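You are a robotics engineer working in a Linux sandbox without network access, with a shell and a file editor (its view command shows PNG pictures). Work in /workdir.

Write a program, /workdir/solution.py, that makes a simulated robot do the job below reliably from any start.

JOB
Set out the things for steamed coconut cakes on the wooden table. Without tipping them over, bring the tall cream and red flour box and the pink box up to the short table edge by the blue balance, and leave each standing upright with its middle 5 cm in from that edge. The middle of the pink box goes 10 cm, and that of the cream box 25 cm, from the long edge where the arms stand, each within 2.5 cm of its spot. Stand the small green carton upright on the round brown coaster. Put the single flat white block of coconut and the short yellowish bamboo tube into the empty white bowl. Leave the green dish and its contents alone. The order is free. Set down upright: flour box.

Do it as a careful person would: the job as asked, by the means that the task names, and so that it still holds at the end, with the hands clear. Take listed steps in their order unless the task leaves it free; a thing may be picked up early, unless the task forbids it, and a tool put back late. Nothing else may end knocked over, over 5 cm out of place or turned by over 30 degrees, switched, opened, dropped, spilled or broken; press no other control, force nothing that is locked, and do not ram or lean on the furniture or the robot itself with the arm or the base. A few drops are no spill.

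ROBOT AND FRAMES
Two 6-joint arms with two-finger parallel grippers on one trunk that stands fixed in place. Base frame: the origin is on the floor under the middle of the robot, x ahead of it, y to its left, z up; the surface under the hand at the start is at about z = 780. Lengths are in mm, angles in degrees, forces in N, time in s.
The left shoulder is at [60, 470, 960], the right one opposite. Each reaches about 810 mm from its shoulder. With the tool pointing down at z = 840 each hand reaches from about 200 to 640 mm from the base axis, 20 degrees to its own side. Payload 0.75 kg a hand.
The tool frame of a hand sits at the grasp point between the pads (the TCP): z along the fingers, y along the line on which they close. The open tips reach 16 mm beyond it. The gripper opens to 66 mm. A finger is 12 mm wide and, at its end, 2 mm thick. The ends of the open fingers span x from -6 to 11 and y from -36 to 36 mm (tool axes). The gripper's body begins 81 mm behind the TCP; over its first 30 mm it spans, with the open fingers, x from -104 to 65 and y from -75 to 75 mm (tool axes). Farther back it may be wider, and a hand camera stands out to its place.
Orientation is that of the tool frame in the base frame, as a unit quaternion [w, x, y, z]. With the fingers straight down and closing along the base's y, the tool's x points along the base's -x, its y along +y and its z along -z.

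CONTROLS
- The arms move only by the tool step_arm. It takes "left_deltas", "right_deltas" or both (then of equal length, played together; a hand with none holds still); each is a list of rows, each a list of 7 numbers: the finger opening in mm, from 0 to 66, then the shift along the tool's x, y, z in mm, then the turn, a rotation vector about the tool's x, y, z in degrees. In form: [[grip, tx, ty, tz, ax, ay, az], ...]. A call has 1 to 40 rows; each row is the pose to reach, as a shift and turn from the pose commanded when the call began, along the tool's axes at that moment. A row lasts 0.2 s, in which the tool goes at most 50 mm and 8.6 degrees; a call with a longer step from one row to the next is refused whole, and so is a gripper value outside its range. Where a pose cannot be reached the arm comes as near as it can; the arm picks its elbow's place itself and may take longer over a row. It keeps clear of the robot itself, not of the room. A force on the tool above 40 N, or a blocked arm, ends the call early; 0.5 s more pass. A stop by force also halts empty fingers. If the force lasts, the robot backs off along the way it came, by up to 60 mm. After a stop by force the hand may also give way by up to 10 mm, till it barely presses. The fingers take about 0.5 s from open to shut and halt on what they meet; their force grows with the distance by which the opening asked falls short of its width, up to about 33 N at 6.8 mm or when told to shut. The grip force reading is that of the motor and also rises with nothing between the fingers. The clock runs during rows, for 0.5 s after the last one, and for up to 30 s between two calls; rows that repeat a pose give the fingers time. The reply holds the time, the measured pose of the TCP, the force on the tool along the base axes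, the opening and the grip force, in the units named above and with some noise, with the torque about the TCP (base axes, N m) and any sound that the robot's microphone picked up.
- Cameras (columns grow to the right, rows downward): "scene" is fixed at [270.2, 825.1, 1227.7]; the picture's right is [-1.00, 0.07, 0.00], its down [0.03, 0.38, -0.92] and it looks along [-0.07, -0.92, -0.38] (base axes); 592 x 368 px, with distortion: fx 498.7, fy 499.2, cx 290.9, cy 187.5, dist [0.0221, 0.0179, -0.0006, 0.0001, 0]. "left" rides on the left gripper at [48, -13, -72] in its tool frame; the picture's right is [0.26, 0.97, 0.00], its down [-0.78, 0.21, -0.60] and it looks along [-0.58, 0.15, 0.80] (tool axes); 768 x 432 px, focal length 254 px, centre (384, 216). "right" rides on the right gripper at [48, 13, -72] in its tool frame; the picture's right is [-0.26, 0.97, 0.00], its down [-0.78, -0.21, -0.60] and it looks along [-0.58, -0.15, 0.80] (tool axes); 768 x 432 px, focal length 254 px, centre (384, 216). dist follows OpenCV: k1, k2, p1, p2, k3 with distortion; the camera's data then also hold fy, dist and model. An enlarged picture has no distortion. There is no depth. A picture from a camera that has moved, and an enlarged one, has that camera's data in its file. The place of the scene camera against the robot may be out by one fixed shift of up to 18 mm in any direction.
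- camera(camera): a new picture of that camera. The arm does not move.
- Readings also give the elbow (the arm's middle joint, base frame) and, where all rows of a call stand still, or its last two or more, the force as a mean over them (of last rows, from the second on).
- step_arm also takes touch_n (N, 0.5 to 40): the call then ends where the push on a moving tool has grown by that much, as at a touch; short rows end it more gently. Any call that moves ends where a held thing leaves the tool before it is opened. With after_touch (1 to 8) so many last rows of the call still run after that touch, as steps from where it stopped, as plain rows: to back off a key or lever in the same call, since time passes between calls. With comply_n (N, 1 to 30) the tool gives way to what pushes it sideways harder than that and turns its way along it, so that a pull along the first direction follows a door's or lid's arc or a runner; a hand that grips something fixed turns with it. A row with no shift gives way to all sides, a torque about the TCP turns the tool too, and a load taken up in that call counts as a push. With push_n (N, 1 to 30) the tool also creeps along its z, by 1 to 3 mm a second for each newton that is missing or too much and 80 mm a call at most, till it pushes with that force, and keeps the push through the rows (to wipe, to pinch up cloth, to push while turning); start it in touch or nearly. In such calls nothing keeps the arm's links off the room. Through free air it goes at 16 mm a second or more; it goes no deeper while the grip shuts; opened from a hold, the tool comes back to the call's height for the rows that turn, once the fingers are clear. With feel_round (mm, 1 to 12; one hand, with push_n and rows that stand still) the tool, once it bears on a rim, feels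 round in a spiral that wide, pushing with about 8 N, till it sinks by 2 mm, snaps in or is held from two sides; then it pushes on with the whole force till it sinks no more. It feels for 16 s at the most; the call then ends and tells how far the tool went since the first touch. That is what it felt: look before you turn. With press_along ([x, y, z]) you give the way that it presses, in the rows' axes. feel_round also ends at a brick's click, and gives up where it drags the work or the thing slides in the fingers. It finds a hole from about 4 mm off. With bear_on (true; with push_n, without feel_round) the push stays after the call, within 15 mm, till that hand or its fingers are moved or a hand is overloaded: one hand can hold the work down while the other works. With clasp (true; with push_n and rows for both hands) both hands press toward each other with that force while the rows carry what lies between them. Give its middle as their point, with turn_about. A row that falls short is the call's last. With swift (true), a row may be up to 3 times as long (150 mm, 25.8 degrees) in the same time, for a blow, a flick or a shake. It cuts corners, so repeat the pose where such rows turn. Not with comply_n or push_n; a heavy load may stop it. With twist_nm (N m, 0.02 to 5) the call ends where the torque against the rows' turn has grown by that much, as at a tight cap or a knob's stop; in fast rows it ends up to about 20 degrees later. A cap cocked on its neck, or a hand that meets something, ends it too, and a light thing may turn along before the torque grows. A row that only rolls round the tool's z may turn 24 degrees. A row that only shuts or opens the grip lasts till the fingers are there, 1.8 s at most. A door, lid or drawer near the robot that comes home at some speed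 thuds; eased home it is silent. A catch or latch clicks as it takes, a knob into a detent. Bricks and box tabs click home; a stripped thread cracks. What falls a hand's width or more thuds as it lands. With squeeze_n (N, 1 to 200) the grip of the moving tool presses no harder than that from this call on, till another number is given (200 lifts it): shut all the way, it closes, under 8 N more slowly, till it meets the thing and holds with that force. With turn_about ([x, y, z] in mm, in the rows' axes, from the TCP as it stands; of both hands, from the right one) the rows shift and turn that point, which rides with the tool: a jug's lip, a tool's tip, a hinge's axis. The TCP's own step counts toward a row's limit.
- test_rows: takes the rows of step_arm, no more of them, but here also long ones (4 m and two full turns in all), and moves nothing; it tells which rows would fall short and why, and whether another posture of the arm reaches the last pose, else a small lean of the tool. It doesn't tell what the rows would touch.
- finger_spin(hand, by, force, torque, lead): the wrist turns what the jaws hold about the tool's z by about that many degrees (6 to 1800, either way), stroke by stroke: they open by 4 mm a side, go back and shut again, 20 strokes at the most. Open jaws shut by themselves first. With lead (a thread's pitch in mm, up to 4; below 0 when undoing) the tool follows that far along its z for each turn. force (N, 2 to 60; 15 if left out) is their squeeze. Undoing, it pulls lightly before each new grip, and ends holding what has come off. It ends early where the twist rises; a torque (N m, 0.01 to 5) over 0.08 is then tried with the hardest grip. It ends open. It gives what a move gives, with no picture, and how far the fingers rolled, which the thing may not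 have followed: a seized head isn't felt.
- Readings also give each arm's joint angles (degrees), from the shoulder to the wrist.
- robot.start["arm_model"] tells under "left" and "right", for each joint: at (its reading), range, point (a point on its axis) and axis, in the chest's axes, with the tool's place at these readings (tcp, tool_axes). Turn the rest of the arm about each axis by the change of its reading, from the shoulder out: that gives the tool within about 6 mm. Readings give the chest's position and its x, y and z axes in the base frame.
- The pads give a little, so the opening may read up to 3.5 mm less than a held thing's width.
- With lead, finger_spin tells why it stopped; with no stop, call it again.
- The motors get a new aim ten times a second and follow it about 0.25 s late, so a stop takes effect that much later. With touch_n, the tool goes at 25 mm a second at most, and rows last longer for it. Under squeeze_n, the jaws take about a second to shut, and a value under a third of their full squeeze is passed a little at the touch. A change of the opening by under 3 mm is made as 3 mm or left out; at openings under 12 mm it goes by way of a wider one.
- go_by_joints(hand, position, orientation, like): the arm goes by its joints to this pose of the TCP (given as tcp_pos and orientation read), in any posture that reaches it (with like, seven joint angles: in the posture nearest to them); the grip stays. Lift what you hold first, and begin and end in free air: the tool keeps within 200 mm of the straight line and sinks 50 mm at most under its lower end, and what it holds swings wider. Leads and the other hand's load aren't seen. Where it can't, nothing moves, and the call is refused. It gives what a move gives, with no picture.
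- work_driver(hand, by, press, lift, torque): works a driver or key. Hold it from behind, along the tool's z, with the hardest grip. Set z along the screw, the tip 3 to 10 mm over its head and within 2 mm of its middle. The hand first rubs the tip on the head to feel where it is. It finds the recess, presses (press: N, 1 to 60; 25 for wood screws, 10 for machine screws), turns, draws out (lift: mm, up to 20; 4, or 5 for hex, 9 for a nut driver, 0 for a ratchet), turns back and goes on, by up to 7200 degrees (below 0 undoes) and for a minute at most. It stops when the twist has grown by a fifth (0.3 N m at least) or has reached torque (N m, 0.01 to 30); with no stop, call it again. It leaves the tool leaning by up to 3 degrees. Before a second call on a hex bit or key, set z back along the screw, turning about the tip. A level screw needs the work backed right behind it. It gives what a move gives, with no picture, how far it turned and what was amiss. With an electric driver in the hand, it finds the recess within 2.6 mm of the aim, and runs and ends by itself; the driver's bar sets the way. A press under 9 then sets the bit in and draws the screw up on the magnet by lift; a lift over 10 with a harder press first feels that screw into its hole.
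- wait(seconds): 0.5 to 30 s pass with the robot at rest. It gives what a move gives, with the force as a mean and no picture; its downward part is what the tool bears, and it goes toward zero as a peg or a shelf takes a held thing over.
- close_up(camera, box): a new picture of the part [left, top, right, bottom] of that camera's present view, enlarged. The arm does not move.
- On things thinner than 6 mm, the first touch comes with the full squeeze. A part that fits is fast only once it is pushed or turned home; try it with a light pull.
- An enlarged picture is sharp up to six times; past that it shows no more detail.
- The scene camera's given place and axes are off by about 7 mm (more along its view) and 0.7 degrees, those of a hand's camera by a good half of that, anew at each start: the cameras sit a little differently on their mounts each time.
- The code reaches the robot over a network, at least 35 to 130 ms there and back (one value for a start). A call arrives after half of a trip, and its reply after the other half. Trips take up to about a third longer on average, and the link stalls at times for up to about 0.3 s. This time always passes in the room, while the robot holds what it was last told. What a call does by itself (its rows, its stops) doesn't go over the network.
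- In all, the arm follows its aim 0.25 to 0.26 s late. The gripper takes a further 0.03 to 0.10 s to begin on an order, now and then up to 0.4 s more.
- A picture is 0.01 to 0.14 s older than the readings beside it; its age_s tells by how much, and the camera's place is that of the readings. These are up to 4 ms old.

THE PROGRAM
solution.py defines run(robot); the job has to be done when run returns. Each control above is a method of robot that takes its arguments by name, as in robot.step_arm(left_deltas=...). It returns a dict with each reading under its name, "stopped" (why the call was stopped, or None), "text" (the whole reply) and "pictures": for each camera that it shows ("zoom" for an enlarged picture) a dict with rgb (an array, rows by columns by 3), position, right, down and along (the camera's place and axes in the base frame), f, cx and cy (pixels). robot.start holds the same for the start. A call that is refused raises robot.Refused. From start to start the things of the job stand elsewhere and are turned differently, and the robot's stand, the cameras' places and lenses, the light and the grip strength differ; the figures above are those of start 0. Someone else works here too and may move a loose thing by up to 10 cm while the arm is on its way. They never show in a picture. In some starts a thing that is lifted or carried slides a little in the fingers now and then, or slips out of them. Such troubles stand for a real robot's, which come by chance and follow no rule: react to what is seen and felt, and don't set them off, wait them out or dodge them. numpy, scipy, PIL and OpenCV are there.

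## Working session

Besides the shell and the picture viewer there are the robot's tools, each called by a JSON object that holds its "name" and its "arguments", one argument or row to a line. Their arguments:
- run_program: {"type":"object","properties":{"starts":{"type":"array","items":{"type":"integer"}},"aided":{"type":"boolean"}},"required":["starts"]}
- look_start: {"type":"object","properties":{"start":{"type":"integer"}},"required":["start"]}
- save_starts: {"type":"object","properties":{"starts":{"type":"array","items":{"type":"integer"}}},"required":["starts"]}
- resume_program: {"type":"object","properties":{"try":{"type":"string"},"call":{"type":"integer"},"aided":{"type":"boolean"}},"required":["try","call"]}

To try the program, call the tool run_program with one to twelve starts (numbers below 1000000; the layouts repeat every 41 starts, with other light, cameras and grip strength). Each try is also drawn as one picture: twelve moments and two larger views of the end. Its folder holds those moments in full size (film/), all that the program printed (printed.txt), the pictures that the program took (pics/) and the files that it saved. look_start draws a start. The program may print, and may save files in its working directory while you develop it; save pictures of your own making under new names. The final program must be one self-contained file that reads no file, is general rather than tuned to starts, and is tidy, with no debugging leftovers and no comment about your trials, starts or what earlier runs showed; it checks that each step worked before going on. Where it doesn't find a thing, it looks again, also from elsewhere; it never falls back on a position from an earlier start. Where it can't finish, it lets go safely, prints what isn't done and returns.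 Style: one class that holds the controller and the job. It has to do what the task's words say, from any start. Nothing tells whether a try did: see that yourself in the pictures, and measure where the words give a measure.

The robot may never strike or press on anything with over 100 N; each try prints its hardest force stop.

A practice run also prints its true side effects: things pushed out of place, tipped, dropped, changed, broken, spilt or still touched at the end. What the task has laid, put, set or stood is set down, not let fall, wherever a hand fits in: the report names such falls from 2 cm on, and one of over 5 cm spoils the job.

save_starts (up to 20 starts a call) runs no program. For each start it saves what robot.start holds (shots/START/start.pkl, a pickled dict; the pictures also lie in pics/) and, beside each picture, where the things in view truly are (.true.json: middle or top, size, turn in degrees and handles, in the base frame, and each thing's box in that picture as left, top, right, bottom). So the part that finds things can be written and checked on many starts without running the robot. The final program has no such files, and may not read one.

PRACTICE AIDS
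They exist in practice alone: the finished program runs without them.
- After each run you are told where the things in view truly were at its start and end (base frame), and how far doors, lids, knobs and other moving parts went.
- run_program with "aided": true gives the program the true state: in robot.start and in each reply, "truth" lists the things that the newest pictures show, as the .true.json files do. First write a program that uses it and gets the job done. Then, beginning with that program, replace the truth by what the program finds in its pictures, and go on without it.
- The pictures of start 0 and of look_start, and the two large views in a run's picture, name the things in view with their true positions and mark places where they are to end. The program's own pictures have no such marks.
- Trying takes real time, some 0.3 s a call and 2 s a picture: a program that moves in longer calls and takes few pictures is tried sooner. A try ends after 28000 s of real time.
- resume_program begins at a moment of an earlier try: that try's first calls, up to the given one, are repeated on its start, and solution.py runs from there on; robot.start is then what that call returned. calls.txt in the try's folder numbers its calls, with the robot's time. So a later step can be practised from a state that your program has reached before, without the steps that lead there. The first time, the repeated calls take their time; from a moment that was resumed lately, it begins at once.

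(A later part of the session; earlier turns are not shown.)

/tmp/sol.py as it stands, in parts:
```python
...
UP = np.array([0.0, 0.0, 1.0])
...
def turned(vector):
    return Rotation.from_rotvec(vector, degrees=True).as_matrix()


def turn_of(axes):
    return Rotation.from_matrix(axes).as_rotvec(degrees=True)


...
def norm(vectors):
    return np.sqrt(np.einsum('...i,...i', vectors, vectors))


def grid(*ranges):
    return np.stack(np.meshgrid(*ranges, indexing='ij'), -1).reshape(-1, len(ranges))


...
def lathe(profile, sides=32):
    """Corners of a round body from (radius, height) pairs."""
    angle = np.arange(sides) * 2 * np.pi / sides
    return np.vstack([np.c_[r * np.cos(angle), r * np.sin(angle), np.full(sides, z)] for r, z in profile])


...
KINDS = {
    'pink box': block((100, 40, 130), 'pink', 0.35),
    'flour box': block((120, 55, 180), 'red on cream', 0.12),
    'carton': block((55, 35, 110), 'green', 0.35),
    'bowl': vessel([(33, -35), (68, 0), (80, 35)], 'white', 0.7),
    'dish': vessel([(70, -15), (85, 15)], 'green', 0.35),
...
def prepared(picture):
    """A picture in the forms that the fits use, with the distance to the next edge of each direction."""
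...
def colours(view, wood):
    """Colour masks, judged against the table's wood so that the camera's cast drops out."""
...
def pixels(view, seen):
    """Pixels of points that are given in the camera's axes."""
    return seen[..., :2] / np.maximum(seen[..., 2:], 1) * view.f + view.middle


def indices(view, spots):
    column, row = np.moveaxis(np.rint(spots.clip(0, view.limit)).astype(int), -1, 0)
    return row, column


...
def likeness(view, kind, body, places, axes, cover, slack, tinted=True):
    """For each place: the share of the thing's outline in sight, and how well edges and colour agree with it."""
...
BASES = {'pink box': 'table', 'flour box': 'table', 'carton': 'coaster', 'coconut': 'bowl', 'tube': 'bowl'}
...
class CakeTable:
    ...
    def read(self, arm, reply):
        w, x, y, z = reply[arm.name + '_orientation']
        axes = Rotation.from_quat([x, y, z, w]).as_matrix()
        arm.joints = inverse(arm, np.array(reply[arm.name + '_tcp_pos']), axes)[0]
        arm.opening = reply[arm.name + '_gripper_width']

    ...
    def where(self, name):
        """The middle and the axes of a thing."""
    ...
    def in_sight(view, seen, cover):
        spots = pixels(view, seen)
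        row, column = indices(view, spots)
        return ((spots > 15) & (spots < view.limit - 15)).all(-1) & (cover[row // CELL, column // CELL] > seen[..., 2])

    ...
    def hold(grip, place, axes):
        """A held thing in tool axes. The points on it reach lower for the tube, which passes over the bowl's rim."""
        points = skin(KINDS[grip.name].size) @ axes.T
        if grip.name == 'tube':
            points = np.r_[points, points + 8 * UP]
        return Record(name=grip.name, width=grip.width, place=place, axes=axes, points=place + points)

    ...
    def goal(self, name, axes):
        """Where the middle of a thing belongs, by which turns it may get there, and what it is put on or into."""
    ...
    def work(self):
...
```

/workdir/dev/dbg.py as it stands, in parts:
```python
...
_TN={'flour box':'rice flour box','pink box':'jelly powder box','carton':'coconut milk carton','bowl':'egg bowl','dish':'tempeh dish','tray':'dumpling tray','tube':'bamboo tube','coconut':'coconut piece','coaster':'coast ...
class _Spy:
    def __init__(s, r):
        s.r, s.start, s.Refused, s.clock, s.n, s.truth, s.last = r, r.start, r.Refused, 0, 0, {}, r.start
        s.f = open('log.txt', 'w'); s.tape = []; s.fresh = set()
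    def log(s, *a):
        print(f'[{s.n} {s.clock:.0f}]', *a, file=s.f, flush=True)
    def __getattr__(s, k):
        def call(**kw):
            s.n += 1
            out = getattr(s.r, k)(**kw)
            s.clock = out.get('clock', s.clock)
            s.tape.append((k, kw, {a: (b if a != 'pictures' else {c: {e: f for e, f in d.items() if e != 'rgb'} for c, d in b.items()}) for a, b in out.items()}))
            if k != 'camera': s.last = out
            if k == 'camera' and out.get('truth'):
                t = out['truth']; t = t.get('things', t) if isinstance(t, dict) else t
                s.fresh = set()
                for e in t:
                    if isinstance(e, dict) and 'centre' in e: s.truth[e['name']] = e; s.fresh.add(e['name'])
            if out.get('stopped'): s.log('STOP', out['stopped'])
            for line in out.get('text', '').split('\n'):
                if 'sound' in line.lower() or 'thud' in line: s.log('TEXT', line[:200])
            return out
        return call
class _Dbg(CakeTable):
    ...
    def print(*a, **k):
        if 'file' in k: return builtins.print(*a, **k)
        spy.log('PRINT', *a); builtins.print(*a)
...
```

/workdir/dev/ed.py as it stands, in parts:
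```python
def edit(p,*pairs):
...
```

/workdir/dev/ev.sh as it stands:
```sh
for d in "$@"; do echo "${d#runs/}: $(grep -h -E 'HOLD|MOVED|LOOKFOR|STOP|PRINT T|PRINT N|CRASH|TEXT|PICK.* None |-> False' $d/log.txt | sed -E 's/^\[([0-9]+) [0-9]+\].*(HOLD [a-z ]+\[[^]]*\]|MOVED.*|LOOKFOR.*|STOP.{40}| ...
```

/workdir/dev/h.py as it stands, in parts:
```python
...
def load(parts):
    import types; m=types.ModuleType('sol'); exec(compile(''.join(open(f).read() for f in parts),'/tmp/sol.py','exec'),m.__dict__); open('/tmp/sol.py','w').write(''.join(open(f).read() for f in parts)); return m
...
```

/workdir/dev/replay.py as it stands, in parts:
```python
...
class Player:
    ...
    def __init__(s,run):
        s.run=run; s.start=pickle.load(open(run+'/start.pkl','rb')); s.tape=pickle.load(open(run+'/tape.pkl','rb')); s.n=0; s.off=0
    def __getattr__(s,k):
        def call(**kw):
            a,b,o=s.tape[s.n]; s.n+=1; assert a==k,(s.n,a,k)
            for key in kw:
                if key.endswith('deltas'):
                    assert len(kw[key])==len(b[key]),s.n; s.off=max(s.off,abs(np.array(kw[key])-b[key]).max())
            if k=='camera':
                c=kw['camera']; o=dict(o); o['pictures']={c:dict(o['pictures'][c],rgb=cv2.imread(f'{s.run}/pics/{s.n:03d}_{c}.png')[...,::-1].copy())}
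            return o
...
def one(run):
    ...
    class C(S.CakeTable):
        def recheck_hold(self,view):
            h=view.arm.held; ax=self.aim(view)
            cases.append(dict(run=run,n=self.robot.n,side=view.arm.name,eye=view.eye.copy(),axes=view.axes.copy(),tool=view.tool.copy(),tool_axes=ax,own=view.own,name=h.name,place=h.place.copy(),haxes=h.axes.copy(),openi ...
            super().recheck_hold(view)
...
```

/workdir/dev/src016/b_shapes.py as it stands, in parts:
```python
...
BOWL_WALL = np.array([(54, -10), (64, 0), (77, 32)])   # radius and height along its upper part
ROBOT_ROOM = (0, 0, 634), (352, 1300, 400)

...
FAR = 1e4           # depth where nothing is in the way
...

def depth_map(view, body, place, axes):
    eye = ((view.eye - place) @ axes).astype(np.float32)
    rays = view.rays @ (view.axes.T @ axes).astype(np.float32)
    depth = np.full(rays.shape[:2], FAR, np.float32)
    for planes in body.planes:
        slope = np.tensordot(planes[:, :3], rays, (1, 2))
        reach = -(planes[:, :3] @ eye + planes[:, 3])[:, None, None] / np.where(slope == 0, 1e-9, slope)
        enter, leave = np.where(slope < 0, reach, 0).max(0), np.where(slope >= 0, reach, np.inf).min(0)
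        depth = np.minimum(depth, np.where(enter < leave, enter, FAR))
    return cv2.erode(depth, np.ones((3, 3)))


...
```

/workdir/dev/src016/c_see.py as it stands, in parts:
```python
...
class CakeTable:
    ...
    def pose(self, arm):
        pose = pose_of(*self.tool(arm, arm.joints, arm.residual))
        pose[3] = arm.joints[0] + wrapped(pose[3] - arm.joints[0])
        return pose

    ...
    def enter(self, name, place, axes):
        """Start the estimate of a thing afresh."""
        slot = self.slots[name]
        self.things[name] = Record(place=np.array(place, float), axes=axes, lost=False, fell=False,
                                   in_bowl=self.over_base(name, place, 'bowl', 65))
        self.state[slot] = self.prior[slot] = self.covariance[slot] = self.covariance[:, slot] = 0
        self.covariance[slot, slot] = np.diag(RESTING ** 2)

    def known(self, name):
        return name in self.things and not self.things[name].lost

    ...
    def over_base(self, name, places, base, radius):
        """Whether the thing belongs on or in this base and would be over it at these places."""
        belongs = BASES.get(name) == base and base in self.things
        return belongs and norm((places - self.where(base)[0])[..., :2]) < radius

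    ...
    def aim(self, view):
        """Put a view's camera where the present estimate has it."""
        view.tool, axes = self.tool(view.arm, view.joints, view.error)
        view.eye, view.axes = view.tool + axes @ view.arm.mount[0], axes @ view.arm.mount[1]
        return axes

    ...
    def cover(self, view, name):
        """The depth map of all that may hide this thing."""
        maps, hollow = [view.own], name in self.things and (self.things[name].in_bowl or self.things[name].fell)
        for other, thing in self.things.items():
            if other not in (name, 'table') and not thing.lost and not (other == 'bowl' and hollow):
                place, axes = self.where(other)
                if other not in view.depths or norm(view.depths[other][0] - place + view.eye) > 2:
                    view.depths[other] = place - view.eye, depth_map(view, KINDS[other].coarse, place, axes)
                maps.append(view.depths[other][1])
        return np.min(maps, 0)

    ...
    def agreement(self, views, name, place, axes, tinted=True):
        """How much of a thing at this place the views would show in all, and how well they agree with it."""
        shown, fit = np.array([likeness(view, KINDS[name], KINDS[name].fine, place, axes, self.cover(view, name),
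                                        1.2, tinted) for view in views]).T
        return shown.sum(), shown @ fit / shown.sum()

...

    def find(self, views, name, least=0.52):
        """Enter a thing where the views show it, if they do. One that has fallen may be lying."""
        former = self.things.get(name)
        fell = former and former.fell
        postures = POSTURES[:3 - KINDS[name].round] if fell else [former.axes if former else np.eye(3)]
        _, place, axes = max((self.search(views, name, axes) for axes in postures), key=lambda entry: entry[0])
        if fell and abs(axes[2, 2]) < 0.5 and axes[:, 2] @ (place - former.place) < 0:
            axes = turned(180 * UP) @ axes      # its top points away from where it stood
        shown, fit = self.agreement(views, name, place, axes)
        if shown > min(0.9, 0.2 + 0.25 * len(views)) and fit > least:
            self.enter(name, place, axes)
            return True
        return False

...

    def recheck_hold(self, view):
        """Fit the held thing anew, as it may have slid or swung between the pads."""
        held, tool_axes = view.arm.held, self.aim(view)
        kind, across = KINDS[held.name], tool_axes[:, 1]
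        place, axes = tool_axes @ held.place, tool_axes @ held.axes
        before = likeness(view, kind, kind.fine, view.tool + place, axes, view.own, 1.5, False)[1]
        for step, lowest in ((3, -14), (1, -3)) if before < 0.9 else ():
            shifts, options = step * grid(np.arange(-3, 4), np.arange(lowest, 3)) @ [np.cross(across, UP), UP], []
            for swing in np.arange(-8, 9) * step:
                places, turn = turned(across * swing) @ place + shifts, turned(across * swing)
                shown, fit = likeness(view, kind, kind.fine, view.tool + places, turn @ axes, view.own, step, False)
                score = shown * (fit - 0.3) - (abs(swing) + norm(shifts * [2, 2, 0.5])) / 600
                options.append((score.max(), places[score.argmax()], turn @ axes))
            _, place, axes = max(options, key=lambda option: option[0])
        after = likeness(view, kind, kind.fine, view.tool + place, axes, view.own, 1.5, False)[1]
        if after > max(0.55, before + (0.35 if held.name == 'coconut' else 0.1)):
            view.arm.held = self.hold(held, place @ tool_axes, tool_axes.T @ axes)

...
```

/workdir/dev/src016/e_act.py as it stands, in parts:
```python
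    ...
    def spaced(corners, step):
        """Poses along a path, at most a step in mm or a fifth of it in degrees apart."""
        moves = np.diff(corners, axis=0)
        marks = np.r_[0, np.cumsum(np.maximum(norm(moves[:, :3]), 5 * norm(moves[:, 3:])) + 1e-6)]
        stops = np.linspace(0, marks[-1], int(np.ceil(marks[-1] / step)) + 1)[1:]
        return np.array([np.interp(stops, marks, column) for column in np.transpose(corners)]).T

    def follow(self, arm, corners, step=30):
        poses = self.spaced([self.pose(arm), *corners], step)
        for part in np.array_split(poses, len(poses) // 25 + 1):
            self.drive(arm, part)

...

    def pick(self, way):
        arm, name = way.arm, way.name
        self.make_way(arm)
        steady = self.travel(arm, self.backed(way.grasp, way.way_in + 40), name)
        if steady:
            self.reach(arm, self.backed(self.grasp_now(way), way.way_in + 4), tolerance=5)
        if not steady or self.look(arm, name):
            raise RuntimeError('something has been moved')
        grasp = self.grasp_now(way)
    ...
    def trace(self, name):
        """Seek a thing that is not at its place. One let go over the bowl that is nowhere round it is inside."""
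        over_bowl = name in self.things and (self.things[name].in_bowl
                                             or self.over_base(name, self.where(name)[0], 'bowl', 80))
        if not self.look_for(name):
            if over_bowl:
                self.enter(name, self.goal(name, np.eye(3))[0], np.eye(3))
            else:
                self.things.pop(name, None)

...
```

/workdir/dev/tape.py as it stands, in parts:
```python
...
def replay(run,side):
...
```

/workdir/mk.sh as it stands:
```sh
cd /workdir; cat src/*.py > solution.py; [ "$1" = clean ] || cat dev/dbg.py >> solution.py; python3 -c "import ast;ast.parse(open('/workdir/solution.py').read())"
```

```bash
cd /workdir && ls runs/016_start123/pics | grep png | tr '\n' ' '; ls runs/016_start123 | grep jpg | tr '\n' ' '; sed -i 's/{s.n:03d}_{c}/{s.n+1:03d}_{c}/' dev/replay.py; time timeout 570 python3 dev/replay.py dev/src016 runs/016_start* 2>&1 | tail -14
```

```text
000_left.png 000_right.png 000_scene.png 006_left.png 010_left.png 013_left.png 017_left.png 020_right.png 024_right.png 027_right.png 031_right.png 035_right.png 038_right.png 042_right.png 049_right.png 053_right.png 056_right.png 060_right.png 075_right.png 078_right.png 082_right.png 086_right.png 093_right.png 096_right.png 100_right.png 103_right.png 107_right.png 110_right.png 114_right.png 126_right.png 130_right.png 133_right.png 137_right.png 143_right.png 147_right.png 161_right.png 165_right.png 168_right.png 171_right.png 178_right.png 181_right.png 185_right.png 201_right.png 206_left.png 209_left.png 212_left.png 219_left.png 222_left.png 225_left.png 228_left.png 232_left.png 247_left.png 250_left.png 253_left.png 260_left.png 263_left.png 266_left.png 270_left.png 283_left.png 288_right.png o005.jpg o008.jpg o011.jpg o014.jpg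 o017.jpg o020.jpg o023.jpg o026.jpg o029.jpg o032.jpg o035.jpg o041.jpg o044.jpg o047.jpg o050.jpg o063.jpg o066.jpg o069.jpg o072.jpg o078.jpg o081.jpg o084.jpg o087.jpg o090.jpg o093.jpg o096.jpg o107.jpg o110.jpg o113.jpg o116.jpg o122.jpg o125.jpg o138.jpg o141.jpg o144.jpg o147.jpg o153.jpg o156.jpg o159.jpg o174.jpg o178.jpg o181.jpg o184.jpg o190.jpg o193.jpg o196.jpg o199.jpg o202.jpg o216.jpg o219.jpg o222.jpg o228.jpg o231.jpg o234.jpg o237.jpg o250.jpg o254.jpg """

The above exception was the direct cause of the following exception:

Traceback (most recent call last):
  File "/workdir/dev/replay.py", line 34, in <module>
    Pool(2).map(one,sys.argv[2:],1)
    ~~~~~~~~~~~^^^^^^^^^^^^^^^^^^^^
TypeError: 'NoneType' object is not subscriptable
real	0m8.383s
user	0m15.711s
sys	0m0.604s
```

```bash
cd /workdir && python3 - <<'EOF'
import sys; sys.path.insert(0,'dev'); from ed import edit
edit('dev/replay.py',("s.n=0; s.off=0","s.n=0; s.off=0; s.pics=[f for f in sorted(glob.glob(run+'/pics/*.png')) if '/000_' not in f]"),
("cv2.imread(f'{s.run}/pics/{s.n+1:03d}_{c}.png')","cv2.imread(s.pic)"),("c=kw['camera']; ","s.pic=s.pics.pop(0); c=kw['camera']; "),("dict(run=run,","dict(pic=self.robot.pic,run=run,"))
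EOF
time timeout 570 python3 dev/replay.py dev/src016 runs/016_start* 2>&1 | tail -14
```

```text
runs/016_start123 255 255 0 25
runs/016_start124 207 207 0 16
runs/016_start127 218 218 0 19
runs/016_start126 233 233 0 21
runs/016_start149 194 194 0 16
runs/016_start128 263 263 0 22
runs/016_start157 301 301 0 30
runs/016_start159 214 214 0 17
runs/016_start160 216 216 0 19
runs/016_start161 246 246 0 19
runs/016_start162 207 207 0 18
runs/016_start163 217 217 0 19
real	4m3.643s
user	7m41.132s
sys	0m3.301s
```

```bash
cd /workdir && cat > dev/t_hold.py <<'EOF'
import sys; sys.path.insert(0,'dev')
from h import *
S=load(sorted(glob.glob('src/*.py'))); globals().update({k:v for k,v in S.__dict__.items() if not k.startswith('__')})
def cases(run):
    tape=pickle.load(open(run+'/tape.pkl','rb'))
    for c in pickle.load(open(run+'/holds.pkl','rb')):
        p=dict(tape[c['n']-1][2]['pictures'][c['side']],rgb=cv2.imread(c['pic'])[...,::-1].copy()); v=S.prepared(p)
        v.eye,v.axes,v.tool,v.own=c['eye'],c['axes'],c['tool'],c['own']; yield c,v
def old(view,name,tool_axes,place,axes):
    kind,across=KINDS[name],tool_axes[:,1]; p0,a0=place,axes
    before = likeness(view, kind, kind.fine, view.tool + place, axes, view.own, 1.5, False)[1]
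    for step, lowest in ((3, -14), (1, -3)) if before < 0.9 else ():
        shifts, options = step * grid(np.arange(-3, 4), np.arange(lowest, 3)) @ [np.cross(across, UP), UP], []
        for swing in np.arange(-8, 9) * step:
            places, turn = turned(across * swing) @ place + shifts, turned(across * swing)
            shown, fit = likeness(view, kind, kind.fine, view.tool + places, turn @ axes, view.own, step, False)
            score = shown * (fit - 0.3) - (abs(swing) + norm(shifts * [2, 2, 0.5])) / 600
            options.append((score.max(), places[score.argmax()], turn @ axes))
        _, place, axes = max(options, key=lambda option: option[0])
    after = likeness(view, kind, kind.fine, view.tool + place, axes, view.own, 1.5, False)[1]
    if after > max(0.55, before + (0.35 if name == 'coconut' else 0.1)): return place,axes,before,after
    return p0,a0,before,after
exec(open('dev/holdfits.py').read())
def one(run):
    out=[]; pick=None; hold={}
    for c,v in cases(run):
        T=c['tool_axes']
        if c['pick']!=pick: pick=c['pick']; first=(c['place'],c['haxes']); hold={f:first for f in FITS}
        p0,a0=T@first[0],T@first[1]; row=dict(run=run,n=c['n'],name=c['name'])
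        d=lambda p,a:np.r_[(p-p0)@np.cross(T[:,1],UP),(p-p0)[2],turn_of(a@a0.T)@T[:,1]]
        for f in FITS:
            p,a,b,e=globals()[f](v,c['name'],T,T@hold[f][0],T@hold[f][1]); hold[f]=(p@T,T.T@a); row[f]=(d(p,a),b,e)
            q,a2,b,e=globals()[f](v,c['name'],T,p+[0,0,18],a); row[f+'s']=(d(q,a2)-d(p,a),b,e)
        out.append(row)
    return out
if __name__=='__main__':
    from multiprocessing import Pool
    rows=sum(Pool(2).map(one,sys.argv[1:],1),[]); last={}
    for r in rows:
        key=[tuple(r[f][0].round()) for f in FITS]
        if any(abs(r[f][0]).max()>3 for f in FITS) and key!=last.get((r['run'],r['name'])): print(r['run'][5:],r['n'],r['name'][:5],*[f'| {r[f][0].round()} {r[f][1]:.2f} {r[f][2]:.2f}' for f in FITS])
        last[r['run'],r['name']]=key
    for f in FITS:
        for n in BASES:
            e=np.array([abs(r[f+'s'][0]).max() for r in rows if r['name']==n]); print(f,n,len(e),'synthetic slide missed >5:',(e>5).sum(),'>10:',(e>10).sum(),end=' | ')
        print()
EOF
cat > dev/holdfits.py <<'EOF'
def new(view,name,tool_axes,place,axes):
    kind,across=KINDS[name],tool_axes[:,1]; p0,a0=place,axes
    before = likeness(view, kind, kind.fine, view.tool + place, axes, view.own, 1.5, False)[1]
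    for step, lowest in ((3, -14), (1, -3)) if before < 0.9 else ():
        shifts, options = step * grid(np.arange(-2, 3), np.arange(lowest, 2)) @ [np.cross(across, UP), UP], []
        for swing in np.arange(-6, 7) * step:
            places, turn = turned(across * swing) @ place + shifts, turned(across * swing)
            shown, fit = likeness(view, kind, kind.fine, view.tool + places, turn @ axes, view.own, step, False)
            score = shown * (fit - 0.3) - (abs(swing) + norm(shifts * [1, 1, 0.1])) / 150
            options.append((score.max(), places[score.argmax()], turn @ axes))
        _, place, axes = max(options, key=lambda option: option[0])
    after = likeness(view, kind, kind.fine, view.tool + place, axes, view.own, 1.5, False)[1]
    if after > max(0.55, before + (0.35 if name == 'coconut' else 0.1)): return place,axes,before,after
    return p0,a0,before,after
def wide(view,name,tool_axes,place,axes):
    kind,across=KINDS[name],tool_axes[:,1]; p0,a0=place,axes
    def best(place,axes,step,depths,swings,ahead):
        shifts, options = step * grid(ahead,[-1,0,1], depths) @ [np.cross(across, UP), across/step*1.5, UP], []
        for swing in swings * step:
            places, turn = turned(across * swing) @ place + shifts, turned(across * swing)
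            shown, fit = likeness(view, kind, kind.fine, view.tool + places, turn @ axes, view.own, step, False)
            score = shown * (fit - 0.3) - (abs(swing) + norm(shifts * [1, 1, 0.1])) / 200
            options.append((score.max(), places[score.argmax()], turn @ axes))
        return max(options, key=lambda option: option[0])[1:]
    before = likeness(view, kind, kind.fine, view.tool + place, axes, view.own, 1.5, False)[1]
    if before<.9:
        place,axes=best(place,axes,2.5,np.arange(-16,1),np.arange(-6,7),np.arange(-1,2))
        place,axes=best(place,axes,1,np.arange(-2,3),np.arange(-2,3),np.arange(-2,3))
    after = likeness(view, kind, kind.fine, view.tool + place, axes, view.own, 1.5, False)[1]
    if after > max(0.55, before + (0.35 if name == 'coconut' else 0.1)): return place,axes,before,after
    return p0,a0,before,after
FITS=['old','new','wide']
EOF
time python3 dev/t_hold.py runs/016_start*
```

```text
016_start123 50 pink  | [ 1. -5. -0.] 0.67 0.99 | [ 1. -5. -0.] 0.67 0.99 | [ 1. -5. -0.] 0.67 0.99
016_start123 78 flour | [-11. -15.  -2.] 0.26 0.92 | [ -3. -16.   0.] 0.26 0.94 | [ -3. -16.   0.] 0.26 0.94
016_start123 84 flour | [ -6. -36.  -5.] 0.44 0.83 | [ -1. -39.  -6.] 0.43 0.84 | [ -1. -39.  -6.] 0.43 0.93
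016_start123 87 flour | [ -6. -36.  -5.] 0.80 0.88 | [ -1. -39.  -6.] 0.89 0.89 | [ -2. -39.  -6.] 0.95 0.95
016_start123 90 flour | [ 21. -39. -17.] 0.50 0.80 | [ 20. -38. -17.] 0.65 0.81 | [ 20. -38. -17.] 0.64 0.80
016_start123 96 flour | [ 13. -42. -17.] 0.67 0.65 | [ 12. -42. -17.] 0.66 0.66 | [ 14. -57. -18.] 0.65 0.77
016_start126 75 flour | [ 2. -5. -4.] 0.67 0.89 | [ 0. -3. -0.] 0.67 0.95 | [ 0. -2. -0.] 0.67 0.95
016_start126 211 tube | [-0. -5.  1.] 0.78 0.97 | [-0. -5.  1.] 0.78 0.97 | [-0. -5.  2.] 0.78 0.97
016_start128 41 pink  | [-12.   4.   0.] 0.30 0.69 | [-3.  3.  1.] 0.30 0.74 | [-1.  2. -0.] 0.30 0.85
016_start128 43 pink  | [-12.   4.  -0.] 0.69 0.69 | [-3.  3.  1.] 0.74 0.74 | [-1.  1. -1.] 0.85 0.96
016_start128 49 pink  | [-12.   4.  -0.] 0.71 0.75 | [-3.  3.  1.] 0.78 0.78 | [-1.  1. -0.] 0.96 0.96
016_start128 74 flour | [-2.  3.  1.] 0.64 0.81 | [-2.  3.  1.] 0.64 0.81 | [ 7. -2. -2.] 0.64 0.89
016_start128 120 carto | [-0.  4.  0.] 0.58 0.72 | [-0.  4.  0.] 0.58 0.72 | [2. 0. 1.] 0.96 0.96
016_start128 207 tube | [ -6. -16.  -4.] 0.29 0.63 | [ -4. -17.   0.] 0.29 0.59 | [ -3. -18.   1.] 0.29 0.94
016_start149 38 pink  | [-0. -7. -1.] 0.57 0.95 | [ 0. -7.  0.] 0.57 0.94 | [ 0. -6.  0.] 0.57 0.95
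016_start159 183 tube | [ -4. -19.   0.] 0.57 0.95 | [ -4. -20.   0.] 0.57 0.96 | [ -4. -19.   0.] 0.57 0.95
016_start161 75 flour | [-11.   1.  -1.] 0.81 0.97 | [ 0.  1. -1.] 0.81 0.96 | [ 0.  1. -1.] 0.81 0.96
old pink box 32 synthetic slide missed >5: 3 >10: 3 | old flour box 47 synthetic slide missed >5: 6 >10: 2 | old carton 54 synthetic slide missed >5: 14 >10: 9 | old coconut 57 synthetic slide missed >5: 18 >10: 0 | old tube 51 synthetic slide missed >5: 2 >10: 2 | 
new pink box 32 synthetic slide missed >5: 4 >10: 4 | new flour box 47 synthetic slide missed >5: 7 >10: 6 | new carton 54 synthetic slide missed >5: 14 >10: 10 | new coconut 57 synthetic slide missed >5: 7 >10: 0 | new tube 51 synthetic slide missed >5: 0 >10: 0 | 
wide pink box 32 synthetic slide missed >5: 0 >10: 0 | wide flour box 47 synthetic slide missed >5: 4 >10: 4 | wide carton 54 synthetic slide missed >5: 7 >10: 5 | wide coconut 57 synthetic slide missed >5: 4 >10: 0 | wide tube 51 synthetic slide missed >5: 0 >10: 0 | 
real	0m54.451s
user	1m44.031s
sys	0m0.489s
```

```bash
cd /workdir && python3 - <<'EOF'
s=open('dev/holdfits.py').read()
i=s.index('def wide'); w=s[i:s.index('FITS')]
s=w+w.replace('def wide','def w2').replace('np.arange(-6,7),np.arange(-1,2)','np.arange(-3,4),np.arange(-1,2)')
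s+=w.replace('def wide','def w3').replace('np.arange(-6,7),np.arange(-1,2)','np.arange(-3,4),np.arange(-1,2)').replace('view.own, step, False','view.own, step*.6, False').replace("0.35 if name == 'coconut' else 0.1","0.3 if name == 'coconut' else 0.08")
open('dev/holdfits.py','w').write(s+"FITS=['wide','w2','w3']\n")
EOF
cat >> dev/t_hold.py <<'EOF'
    for r in rows:
        f=FITS[-1]+'s'
        if abs(r[f][0]).max()>6: print(r['run'][5:],r['n'],r['name'],r[f][0].round(),'%.2f %.2f'%r[f][1:],'true fit %.2f'%r[FITS[-1]][1])
EOF
time python3 dev/t_hold.py runs/016_start*
```

```text
016_start123 50 pink  | [ 1. -5. -0.] 0.67 0.99 | [ 1. -5. -0.] 0.67 0.99 | [ 1. -5. -0.] 0.67 0.99
016_start123 78 flour | [ -3. -16.   0.] 0.26 0.94 | [ -3. -16.   0.] 0.26 0.94 | [ -3. -16.  -1.] 0.26 0.94
016_start123 84 flour | [ -1. -39.  -6.] 0.43 0.93 | [ -1. -39.  -6.] 0.43 0.93 | [  0. -38.  -3.] 0.42 0.94
016_start123 87 flour | [ -2. -39.  -6.] 0.95 0.95 | [ -2. -39.  -6.] 0.95 0.95 | [ -0. -38.  -3.] 0.92 0.92
016_start123 90 flour | [ 20. -38. -17.] 0.64 0.80 | [ -5. -39.  -6.] 0.64 0.74 | [  7. -45. -10.] 0.55 0.74
016_start123 96 flour | [ 14. -57. -18.] 0.65 0.77 | [-12. -37.  -5.] 0.83 0.84 | [ -2. -45. -10.] 0.75 0.77
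016_start123 202 cocon | [0. 0. 0.] 0.65 0.95 | [0. 0. 0.] 0.65 0.95 | [ 0. -6.  0.] 0.65 0.95
016_start126 211 tube | [-0. -5.  2.] 0.78 0.97 | [-0. -5.  2.] 0.78 0.97 | [-0. -5.  2.] 0.78 0.97
016_start128 74 flour | [ 7. -2. -2.] 0.64 0.89 | [ 7. -2. -2.] 0.64 0.89 | [-1.  2. -0.] 0.64 0.81
016_start128 80 flour | [ 7. -2. -2.] 0.89 0.97 | [ 7. -2. -2.] 0.89 0.97 | [-2.  2. -0.] 0.86 0.90
016_start128 207 tube | [ -3. -18.   1.] 0.29 0.94 | [ -3. -18.   1.] 0.29 0.94 | [ -3. -18.   2.] 0.29 0.91
016_start149 38 pink  | [ 0. -6.  0.] 0.57 0.95 | [ 0. -6.  0.] 0.57 0.95 | [-1. -6.  0.] 0.57 0.95
016_start157 70 flour | [0. 0. 0.] 0.86 0.96 | [0. 0. 0.] 0.86 0.96 | [ 4.  0. -1.] 0.86 0.96
016_start159 183 tube | [ -4. -19.   0.] 0.57 0.95 | [ -4. -19.   0.] 0.57 0.95 | [ -4. -19.   0.] 0.57 0.95
wide pink box 32 synthetic slide missed >5: 0 >10: 0 | wide flour box 47 synthetic slide missed >5: 4 >10: 4 | wide carton 54 synthetic slide missed >5: 7 >10: 5 | wide coconut 57 synthetic slide missed >5: 4 >10: 0 | wide tube 51 synthetic slide missed >5: 0 >10: 0 | 
w2 pink box 32 synthetic slide missed >5: 0 >10: 0 | w2 flour box 47 synthetic slide missed >5: 6 >10: 6 | w2 carton 54 synthetic slide missed >5: 7 >10: 5 | w2 coconut 57 synthetic slide missed >5: 4 >10: 0 | w2 tube 51 synthetic slide missed >5: 0 >10: 0 | 
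w3 pink box 32 synthetic slide missed >5: 1 >10: 1 | w3 flour box 47 synthetic slide missed >5: 7 >10: 6 | w3 carton 54 synthetic slide missed >5: 2 >10: 0 | w3 coconut 57 synthetic slide missed >5: 2 >10: 0 | w3 tube 51 synthetic slide missed >5: 0 >10: 0 | 
016_start123 90 flour box [15.  6. -8.] 0.39 0.81 true fit 0.55
016_start123 93 flour box [14.  6. -7.] 0.47 0.81 true fit 0.76
016_start123 96 flour box [-8.  6.  3.] 0.27 0.85 true fit 0.75
016_start128 41 pink box [ 0. 18.  0.] 0.97 0.97 true fit 0.30
016_start160 120 carton [ 1. 10.  0.] 0.77 0.95 true fit 0.92
016_start160 123 carton [ 1. 10.  0.] 0.77 0.94 true fit 0.91
016_start161 75 flour box [ 0. 18.  0.] 0.99 0.99 true fit 0.81
016_start161 77 flour box [ 0. 18.  0.] 0.99 0.99 true fit 0.96
016_start161 80 flour box [ 0. 18.  0.] 0.99 0.99 true fit 0.95
016_start161 83 flour box [ 0. 18.  0.] 0.99 0.99 true fit 0.93
real	0m45.486s
user	1m25.891s
sys	0m0.412s
```

```bash
cd /workdir && cat > dev/t_yellow.py <<'EOF'
import sys; sys.path.insert(0,'dev')
from replay import *
def one(run):
    S=load(sorted(glob.glob('dev/src016/*.py'))); S.print=lambda *a:None; out=[]
    MOUTH=S.lathe([(r,35) for r in range(10,75,8)],40); W=S.norm(MOUTH[:,:2]); W/=W.sum()
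    class C(S.CakeTable):
        def look(self,arm,watch=None):
            r=super().look(arm,watch); view=arm.view
            seen=(self.where('bowl')[0]+MOUTH-view.eye)@view.axes
            shown=self.in_sight(view,seen,view.own)
            y=view.colours['yellow'][S.indices(view,S.pixels(view,seen))]
            st='held' if any(a.held and a.held.name=='tube' for a in self.arms) else 'in' if self.things['tube'].in_bowl or self.things['tube'].fell else 'out'
            if shown@W>.2: out.append((st,round(shown@W,2),round((y*shown)@W,3),self.robot.n))
            return r
    C(Player(run)).work()
    print(run,'out max',sorted([o[1:] for o in out if o[0]=='out'],key=lambda o:-o[1])[:2],'in',[o[1:] for o in out if o[0]=='in'],flush=True)
from multiprocessing import Pool
Pool(2).map(one,sys.argv[1:],1)
EOF
time timeout 570 python3 dev/t_yellow.py runs/016_start* 2>&1 | sed 's/np.float64//g' | tail -14
```

```text
runs/016_start123 out max [((0.42), (0.0), 29), ((0.52), (0.0), 144)] in [((0.88), (0.053), 250), ((1.0), (0.161), 254)]
runs/016_start124 out max [((0.24), (0.0), 54), ((0.36), (0.0), 100)] in [((0.91), (0.061), 203), ((0.73), (0.151), 206)]
runs/016_start126 out max [((0.21), (0.0), 60), ((0.27), (0.0), 113)] in [((0.87), (0.094), 228), ((0.55), (0.12), 232)]
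runs/016_start127 out max [((0.6), (0.009), 122), ((0.87), (0.004), 116)] in [((0.91), (0.091), 214), ((0.78), (0.156), 217)]
runs/016_start149 out max [((0.24), (0.005), 97), ((0.55), (0.0), 57)] in [((0.88), (0.067), 190), ((0.8), (0.112), 193)]
runs/016_start128 out max [((0.66), (0.007), 111), ((0.25), (0.007), 120)] in [((0.84), (0.087), 259), ((0.81), (0.164), 262)]
runs/016_start159 out max [((0.34), (0.0), 132), ((0.47), (0.0), 144)] in [((0.85), (0.062), 209), ((0.56), (0.149), 213)]
runs/016_start157 out max [((0.32), (0.0), 90), ((0.3), (0.0), 105)] in [((0.89), (0.085), 159), ((0.44), (0.105), 163), ((0.61), (0.159), 200), ((0.35), (0.013), 222), ((0.37), (0.085), 225), ((0.74), (0.052), 231), ((0.98), (0.084), 234), ((0.52), (0.011), 237), ((0.9), (0.296), 251), ((0.95), (0.292), 254), ((0.41), (0.0), 257), ((0.29), (0.006), 260), ((0.64), (0.172), 263), ((0.36), (0.086), 266), ((0.88), (0.138), 300)]
runs/016_start160 out max [((1.0), (0.01), 137), ((0.64), (0.0), 114)] in [((0.88), (0.08), 211), ((0.44), (0.095), 215)]
runs/016_start161 out max [((0.65), (0.088), 245), ((0.64), (0.0), 99)] in [((0.95), (0.136), 235), ((1.0), (0.158), 238)]
runs/016_start162 out max [((0.4), (0.0), 110), ((0.45), (0.0), 128)] in [((0.91), (0.085), 202), ((0.95), (0.237), 206)]
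runs/016_start163 out max [((0.37), (0.013), 117), ((0.59), (0.005), 132)] in [((0.84), (0.04), 209), ((1.0), (0.143), 212), ((0.68), (0.085), 216)]
real	4m21.687s
user	8m6.747s
sys	0m3.456s
```

```bash
cd /workdir && cat > /tmp/e8.py <<'EOF'
import sys; sys.path.insert(0,'/workdir/dev'); from ed import edit
edit('src/b_shapes.py',
("ROBOT_ROOM =","""BOWL_MOUTH = np.array([p for p in grid(*[np.arange(-70, 71, 5)] * 2, [35]) if norm(p[:2]) < 70])
ROBOT_ROOM ="""),
("""def depth_map(view, body, place, axes):
""","""def depth_map(view, body, place, axes, hollow=False):
    \"\"\"How far off a body hides what lies behind it: from its near side or, if it is hollow, from its far side.\"\"\"
"""),
("np.where(enter < leave, enter, FAR))","np.where(enter < leave, leave if hollow else enter, FAR))"))
edit('src/c_see.py',
(("        maps, hollow = [view.own]","        return np.min(maps, 0)"),
"""        maps, inside = [view.own], name in self.things and (self.things[name].in_bowl or self.things[name].fell)
        for other, thing in self.things.items():
            if other not in (name, 'table') and not thing.lost:
                (place, axes), hollow = self.where(other), inside and other == 'bowl'
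                key = other, hollow
                if key not in view.depths or norm(view.depths[key][0] - place + view.eye) > 2:
                    view.depths[key] = place - view.eye, depth_map(view, KINDS[other].coarse, place, axes, hollow)
                maps.append(view.depths[key][1])
"""),
("""    def find(self, views, name, least=0.52):
""","""    def shows_tube_in_bowl(self, view):
        \"\"\"Whether yellow shows in the bowl's mouth. So the tube is found there however it leans.\"\"\"
        seen = (self.where('bowl')[0] + BOWL_MOUTH - view.eye) @ view.axes
        yellow = view.colours['yellow'][indices(view, pixels(view, seen))]
        return (yellow & self.in_sight(view, seen, self.cover(view, 'tube') + 6)).mean() > 0.03

    def enter_in_bowl(self, name):
        self.enter(name, self.goal(name, np.eye(3))[0], np.eye(3))

    def find(self, views, name, least=0.52):
"""),
("""        fell = former and former.fell
""","""        fell = former and former.fell
        if name == 'tube' and former and self.known('bowl') and any(map(self.shows_tube_in_bowl, views)):
            self.enter_in_bowl(name)
            return True
"""),
("""        shown, fit = self.agreement(views, name, place, axes)
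        if shown > min(""","""        shown, fit = self.agreement(views, name, place, axes, not (former and self.over_base(name, place, 'bowl', 45)))
        if shown > min("""),
(("    def recheck_hold(self, view):","        if after > max(0.55"),
'''    def recheck_hold(self, view):
        """Fit the held thing anew, as it may have slid down or swung a little between the pads."""
        held, tool_axes = view.arm.held, self.aim(view)
        kind, across = KINDS[held.name], tool_axes[:, 1]
        place, axes = tool_axes @ held.place, tool_axes @ held.axes
        before = likeness(view, kind, kind.fine, view.tool + place, axes, view.own, 1.5, False)[1]
        for step, heights in ((2.5, np.arange(-16, 1)), (1, np.arange(-2, 3))) if before < 0.9 else ():
            shifts = grid((-2, 0, 2), (-1.5, 0, 1.5), step * heights) @ [np.cross(across, UP), across, UP]
            options = []
            for swing in np.arange(-3, 4) * step:
                places, swung = turned(across * swing) @ place + shifts, turned(across * swing) @ axes
                shown, fit = likeness(view, kind, kind.fine, view.tool + places, swung, view.own, 0.6 * step, False)
                score = shown * (fit - 0.3) - (abs(swing) + norm(shifts * [1, 1, 0.1])) / 200
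                options.append((score.max(), places[score.argmax()], swung))
            _, place, axes = max(options, key=lambda option: option[0])
        after = likeness(view, kind, kind.fine, view.tool + place, axes, view.own, 1.5, False)[1]
'''))
edit('src/e_act.py',
("                self.enter(name, self.goal(name, np.eye(3))[0], np.eye(3))\n","                self.enter_in_bowl(name)\n"))
edit('dev/dbg.py',
("    def pick(self, way):","""    dropped = False
    def drive(self, arm, poses):
        mode = SABOTAGE and SABOTAGE.get(int(_os.getcwd().split('start')[-1]) if 'start' in _os.getcwd() else -1) or SABOTAGE.get(int(round(self.robot.start['left_tcp_pos'][0]*10)))
        if mode and not self.dropped and arm.held and arm.held.name == mode[0]:
            poses = np.atleast_2d(poses); b = self.where(BASES[mode[0]])[0]
            if mode[0] in ('tube', 'coconut'):
                poses = self.spaced([self.pose(arm), *poses], 8)
                hit = np.flatnonzero((norm(poses[:, :2] - b[:2]) < mode[1]) & (poses[:, 2] > 850 + 50 * (mode[0] == 'tube')))
            else: hit = [0] if self.pose(arm)[2] > 880 else []
            if len(hit):
                self.dropped = True; super().drive(arm, poses[:hit[0] + 1][::-2][::-1])
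                if mode[0] not in ('tube', 'coconut'): self.follow(arm, [self.pose(arm) + [0, 0, 12, 0, mode[1]]], 15)
                self.robot.log('SABOTAGE', mode, self.pose(arm))
                self.robot.step_arm(**{arm.name + '_deltas': [[66, 0, 0, 0, 0, 0, 0]] * 4 + [[0, 0, 0, 0, 0, 0, 0]] * 4})
                return super().drive(arm, self.pose(arm))
        return super().drive(arm, poses)
    def pick(self, way):"""),
("class _Spy:","import os as _os\nSABOTAGE = {}\nclass _Spy:"))
EOF
python3 /tmp/e8.py && awk 'length>120 {print FILENAME":"FNR": "length": "$0}' src/*.py; python3 - <<'EOF'
import pickle,glob
for f in sorted(glob.glob('/workdir/runs/016*/start.pkl'))[:3]+['/workdir/shots/0/start.pkl']:
    s=pickle.load(open(f,'rb')); print(f,s['left_tcp_pos'],s['right_tcp_pos'],[k for k in s if 'left' not in k and 'right' not in k])
EOF
```

```text
/workdir/runs/016_start123/start.pkl [288.6, 23.1, 1035.0] [281.4, -215.1, 1134.6] ['stopped', 'text', 'clock', 'chest position', 'chest axes', 'pictures', 'arm_model']
/workdir/runs/016_start124/start.pkl [289.5, -3.6, 1035.1] [338.9, -437.2, 1061.1] ['stopped', 'text', 'clock', 'chest position', 'chest axes', 'pictures', 'arm_model']
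/workdir/runs/016_start126/start.pkl [289.3, 22.0, 1035.2] [428.0, -353.5, 1066.9] ['stopped', 'text', 'clock', 'chest position', 'chest axes', 'pictures', 'arm_model']
/workdir/shots/0/start.pkl [288.3, 29.2, 1035.2] [324.0, -264.8, 1099.3] ['stopped', 'text', 'clock', 'chest position', 'chest axes', 'pictures', 'arm_model']
```

```bash
cd /workdir && python3 - <<'EOF'
import sys,re; sys.path.insert(0,'dev'); from ed import edit
edit('dev/dbg.py',(("        mode = SABOTAGE and","        if mode and not"),"        mode = SABOTAGE and SABOTAGE[_PICK % len(SABOTAGE)]\n"),
("SABOTAGE = {}","_PICK = int.from_bytes(_os.urandom(4), 'little')\nSABOTAGE = []"))
EOF
sed -i 's/HOLD|MOVED/SABO|HOLD|MOVED/; s/(HOLD \[a-z \]/(SABO[^)]*|HOLD [a-z ]/' dev/ev.sh
sh mk.sh && sed -i "s/^SABOTAGE = \[\]/SABOTAGE = [('tube', 135), ('tube', 105), ('tube', 80), ('coconut', 100), ('coconut', 78), ('coconut', 50)]/" solution.py && grep -n "^SABOTAGE" solution.py
```

```text
1377:SABOTAGE = [('tube', 135), ('tube', 105), ('tube', 80), ('coconut', 100), ('coconut', 78), ('coconut', 50)]
```

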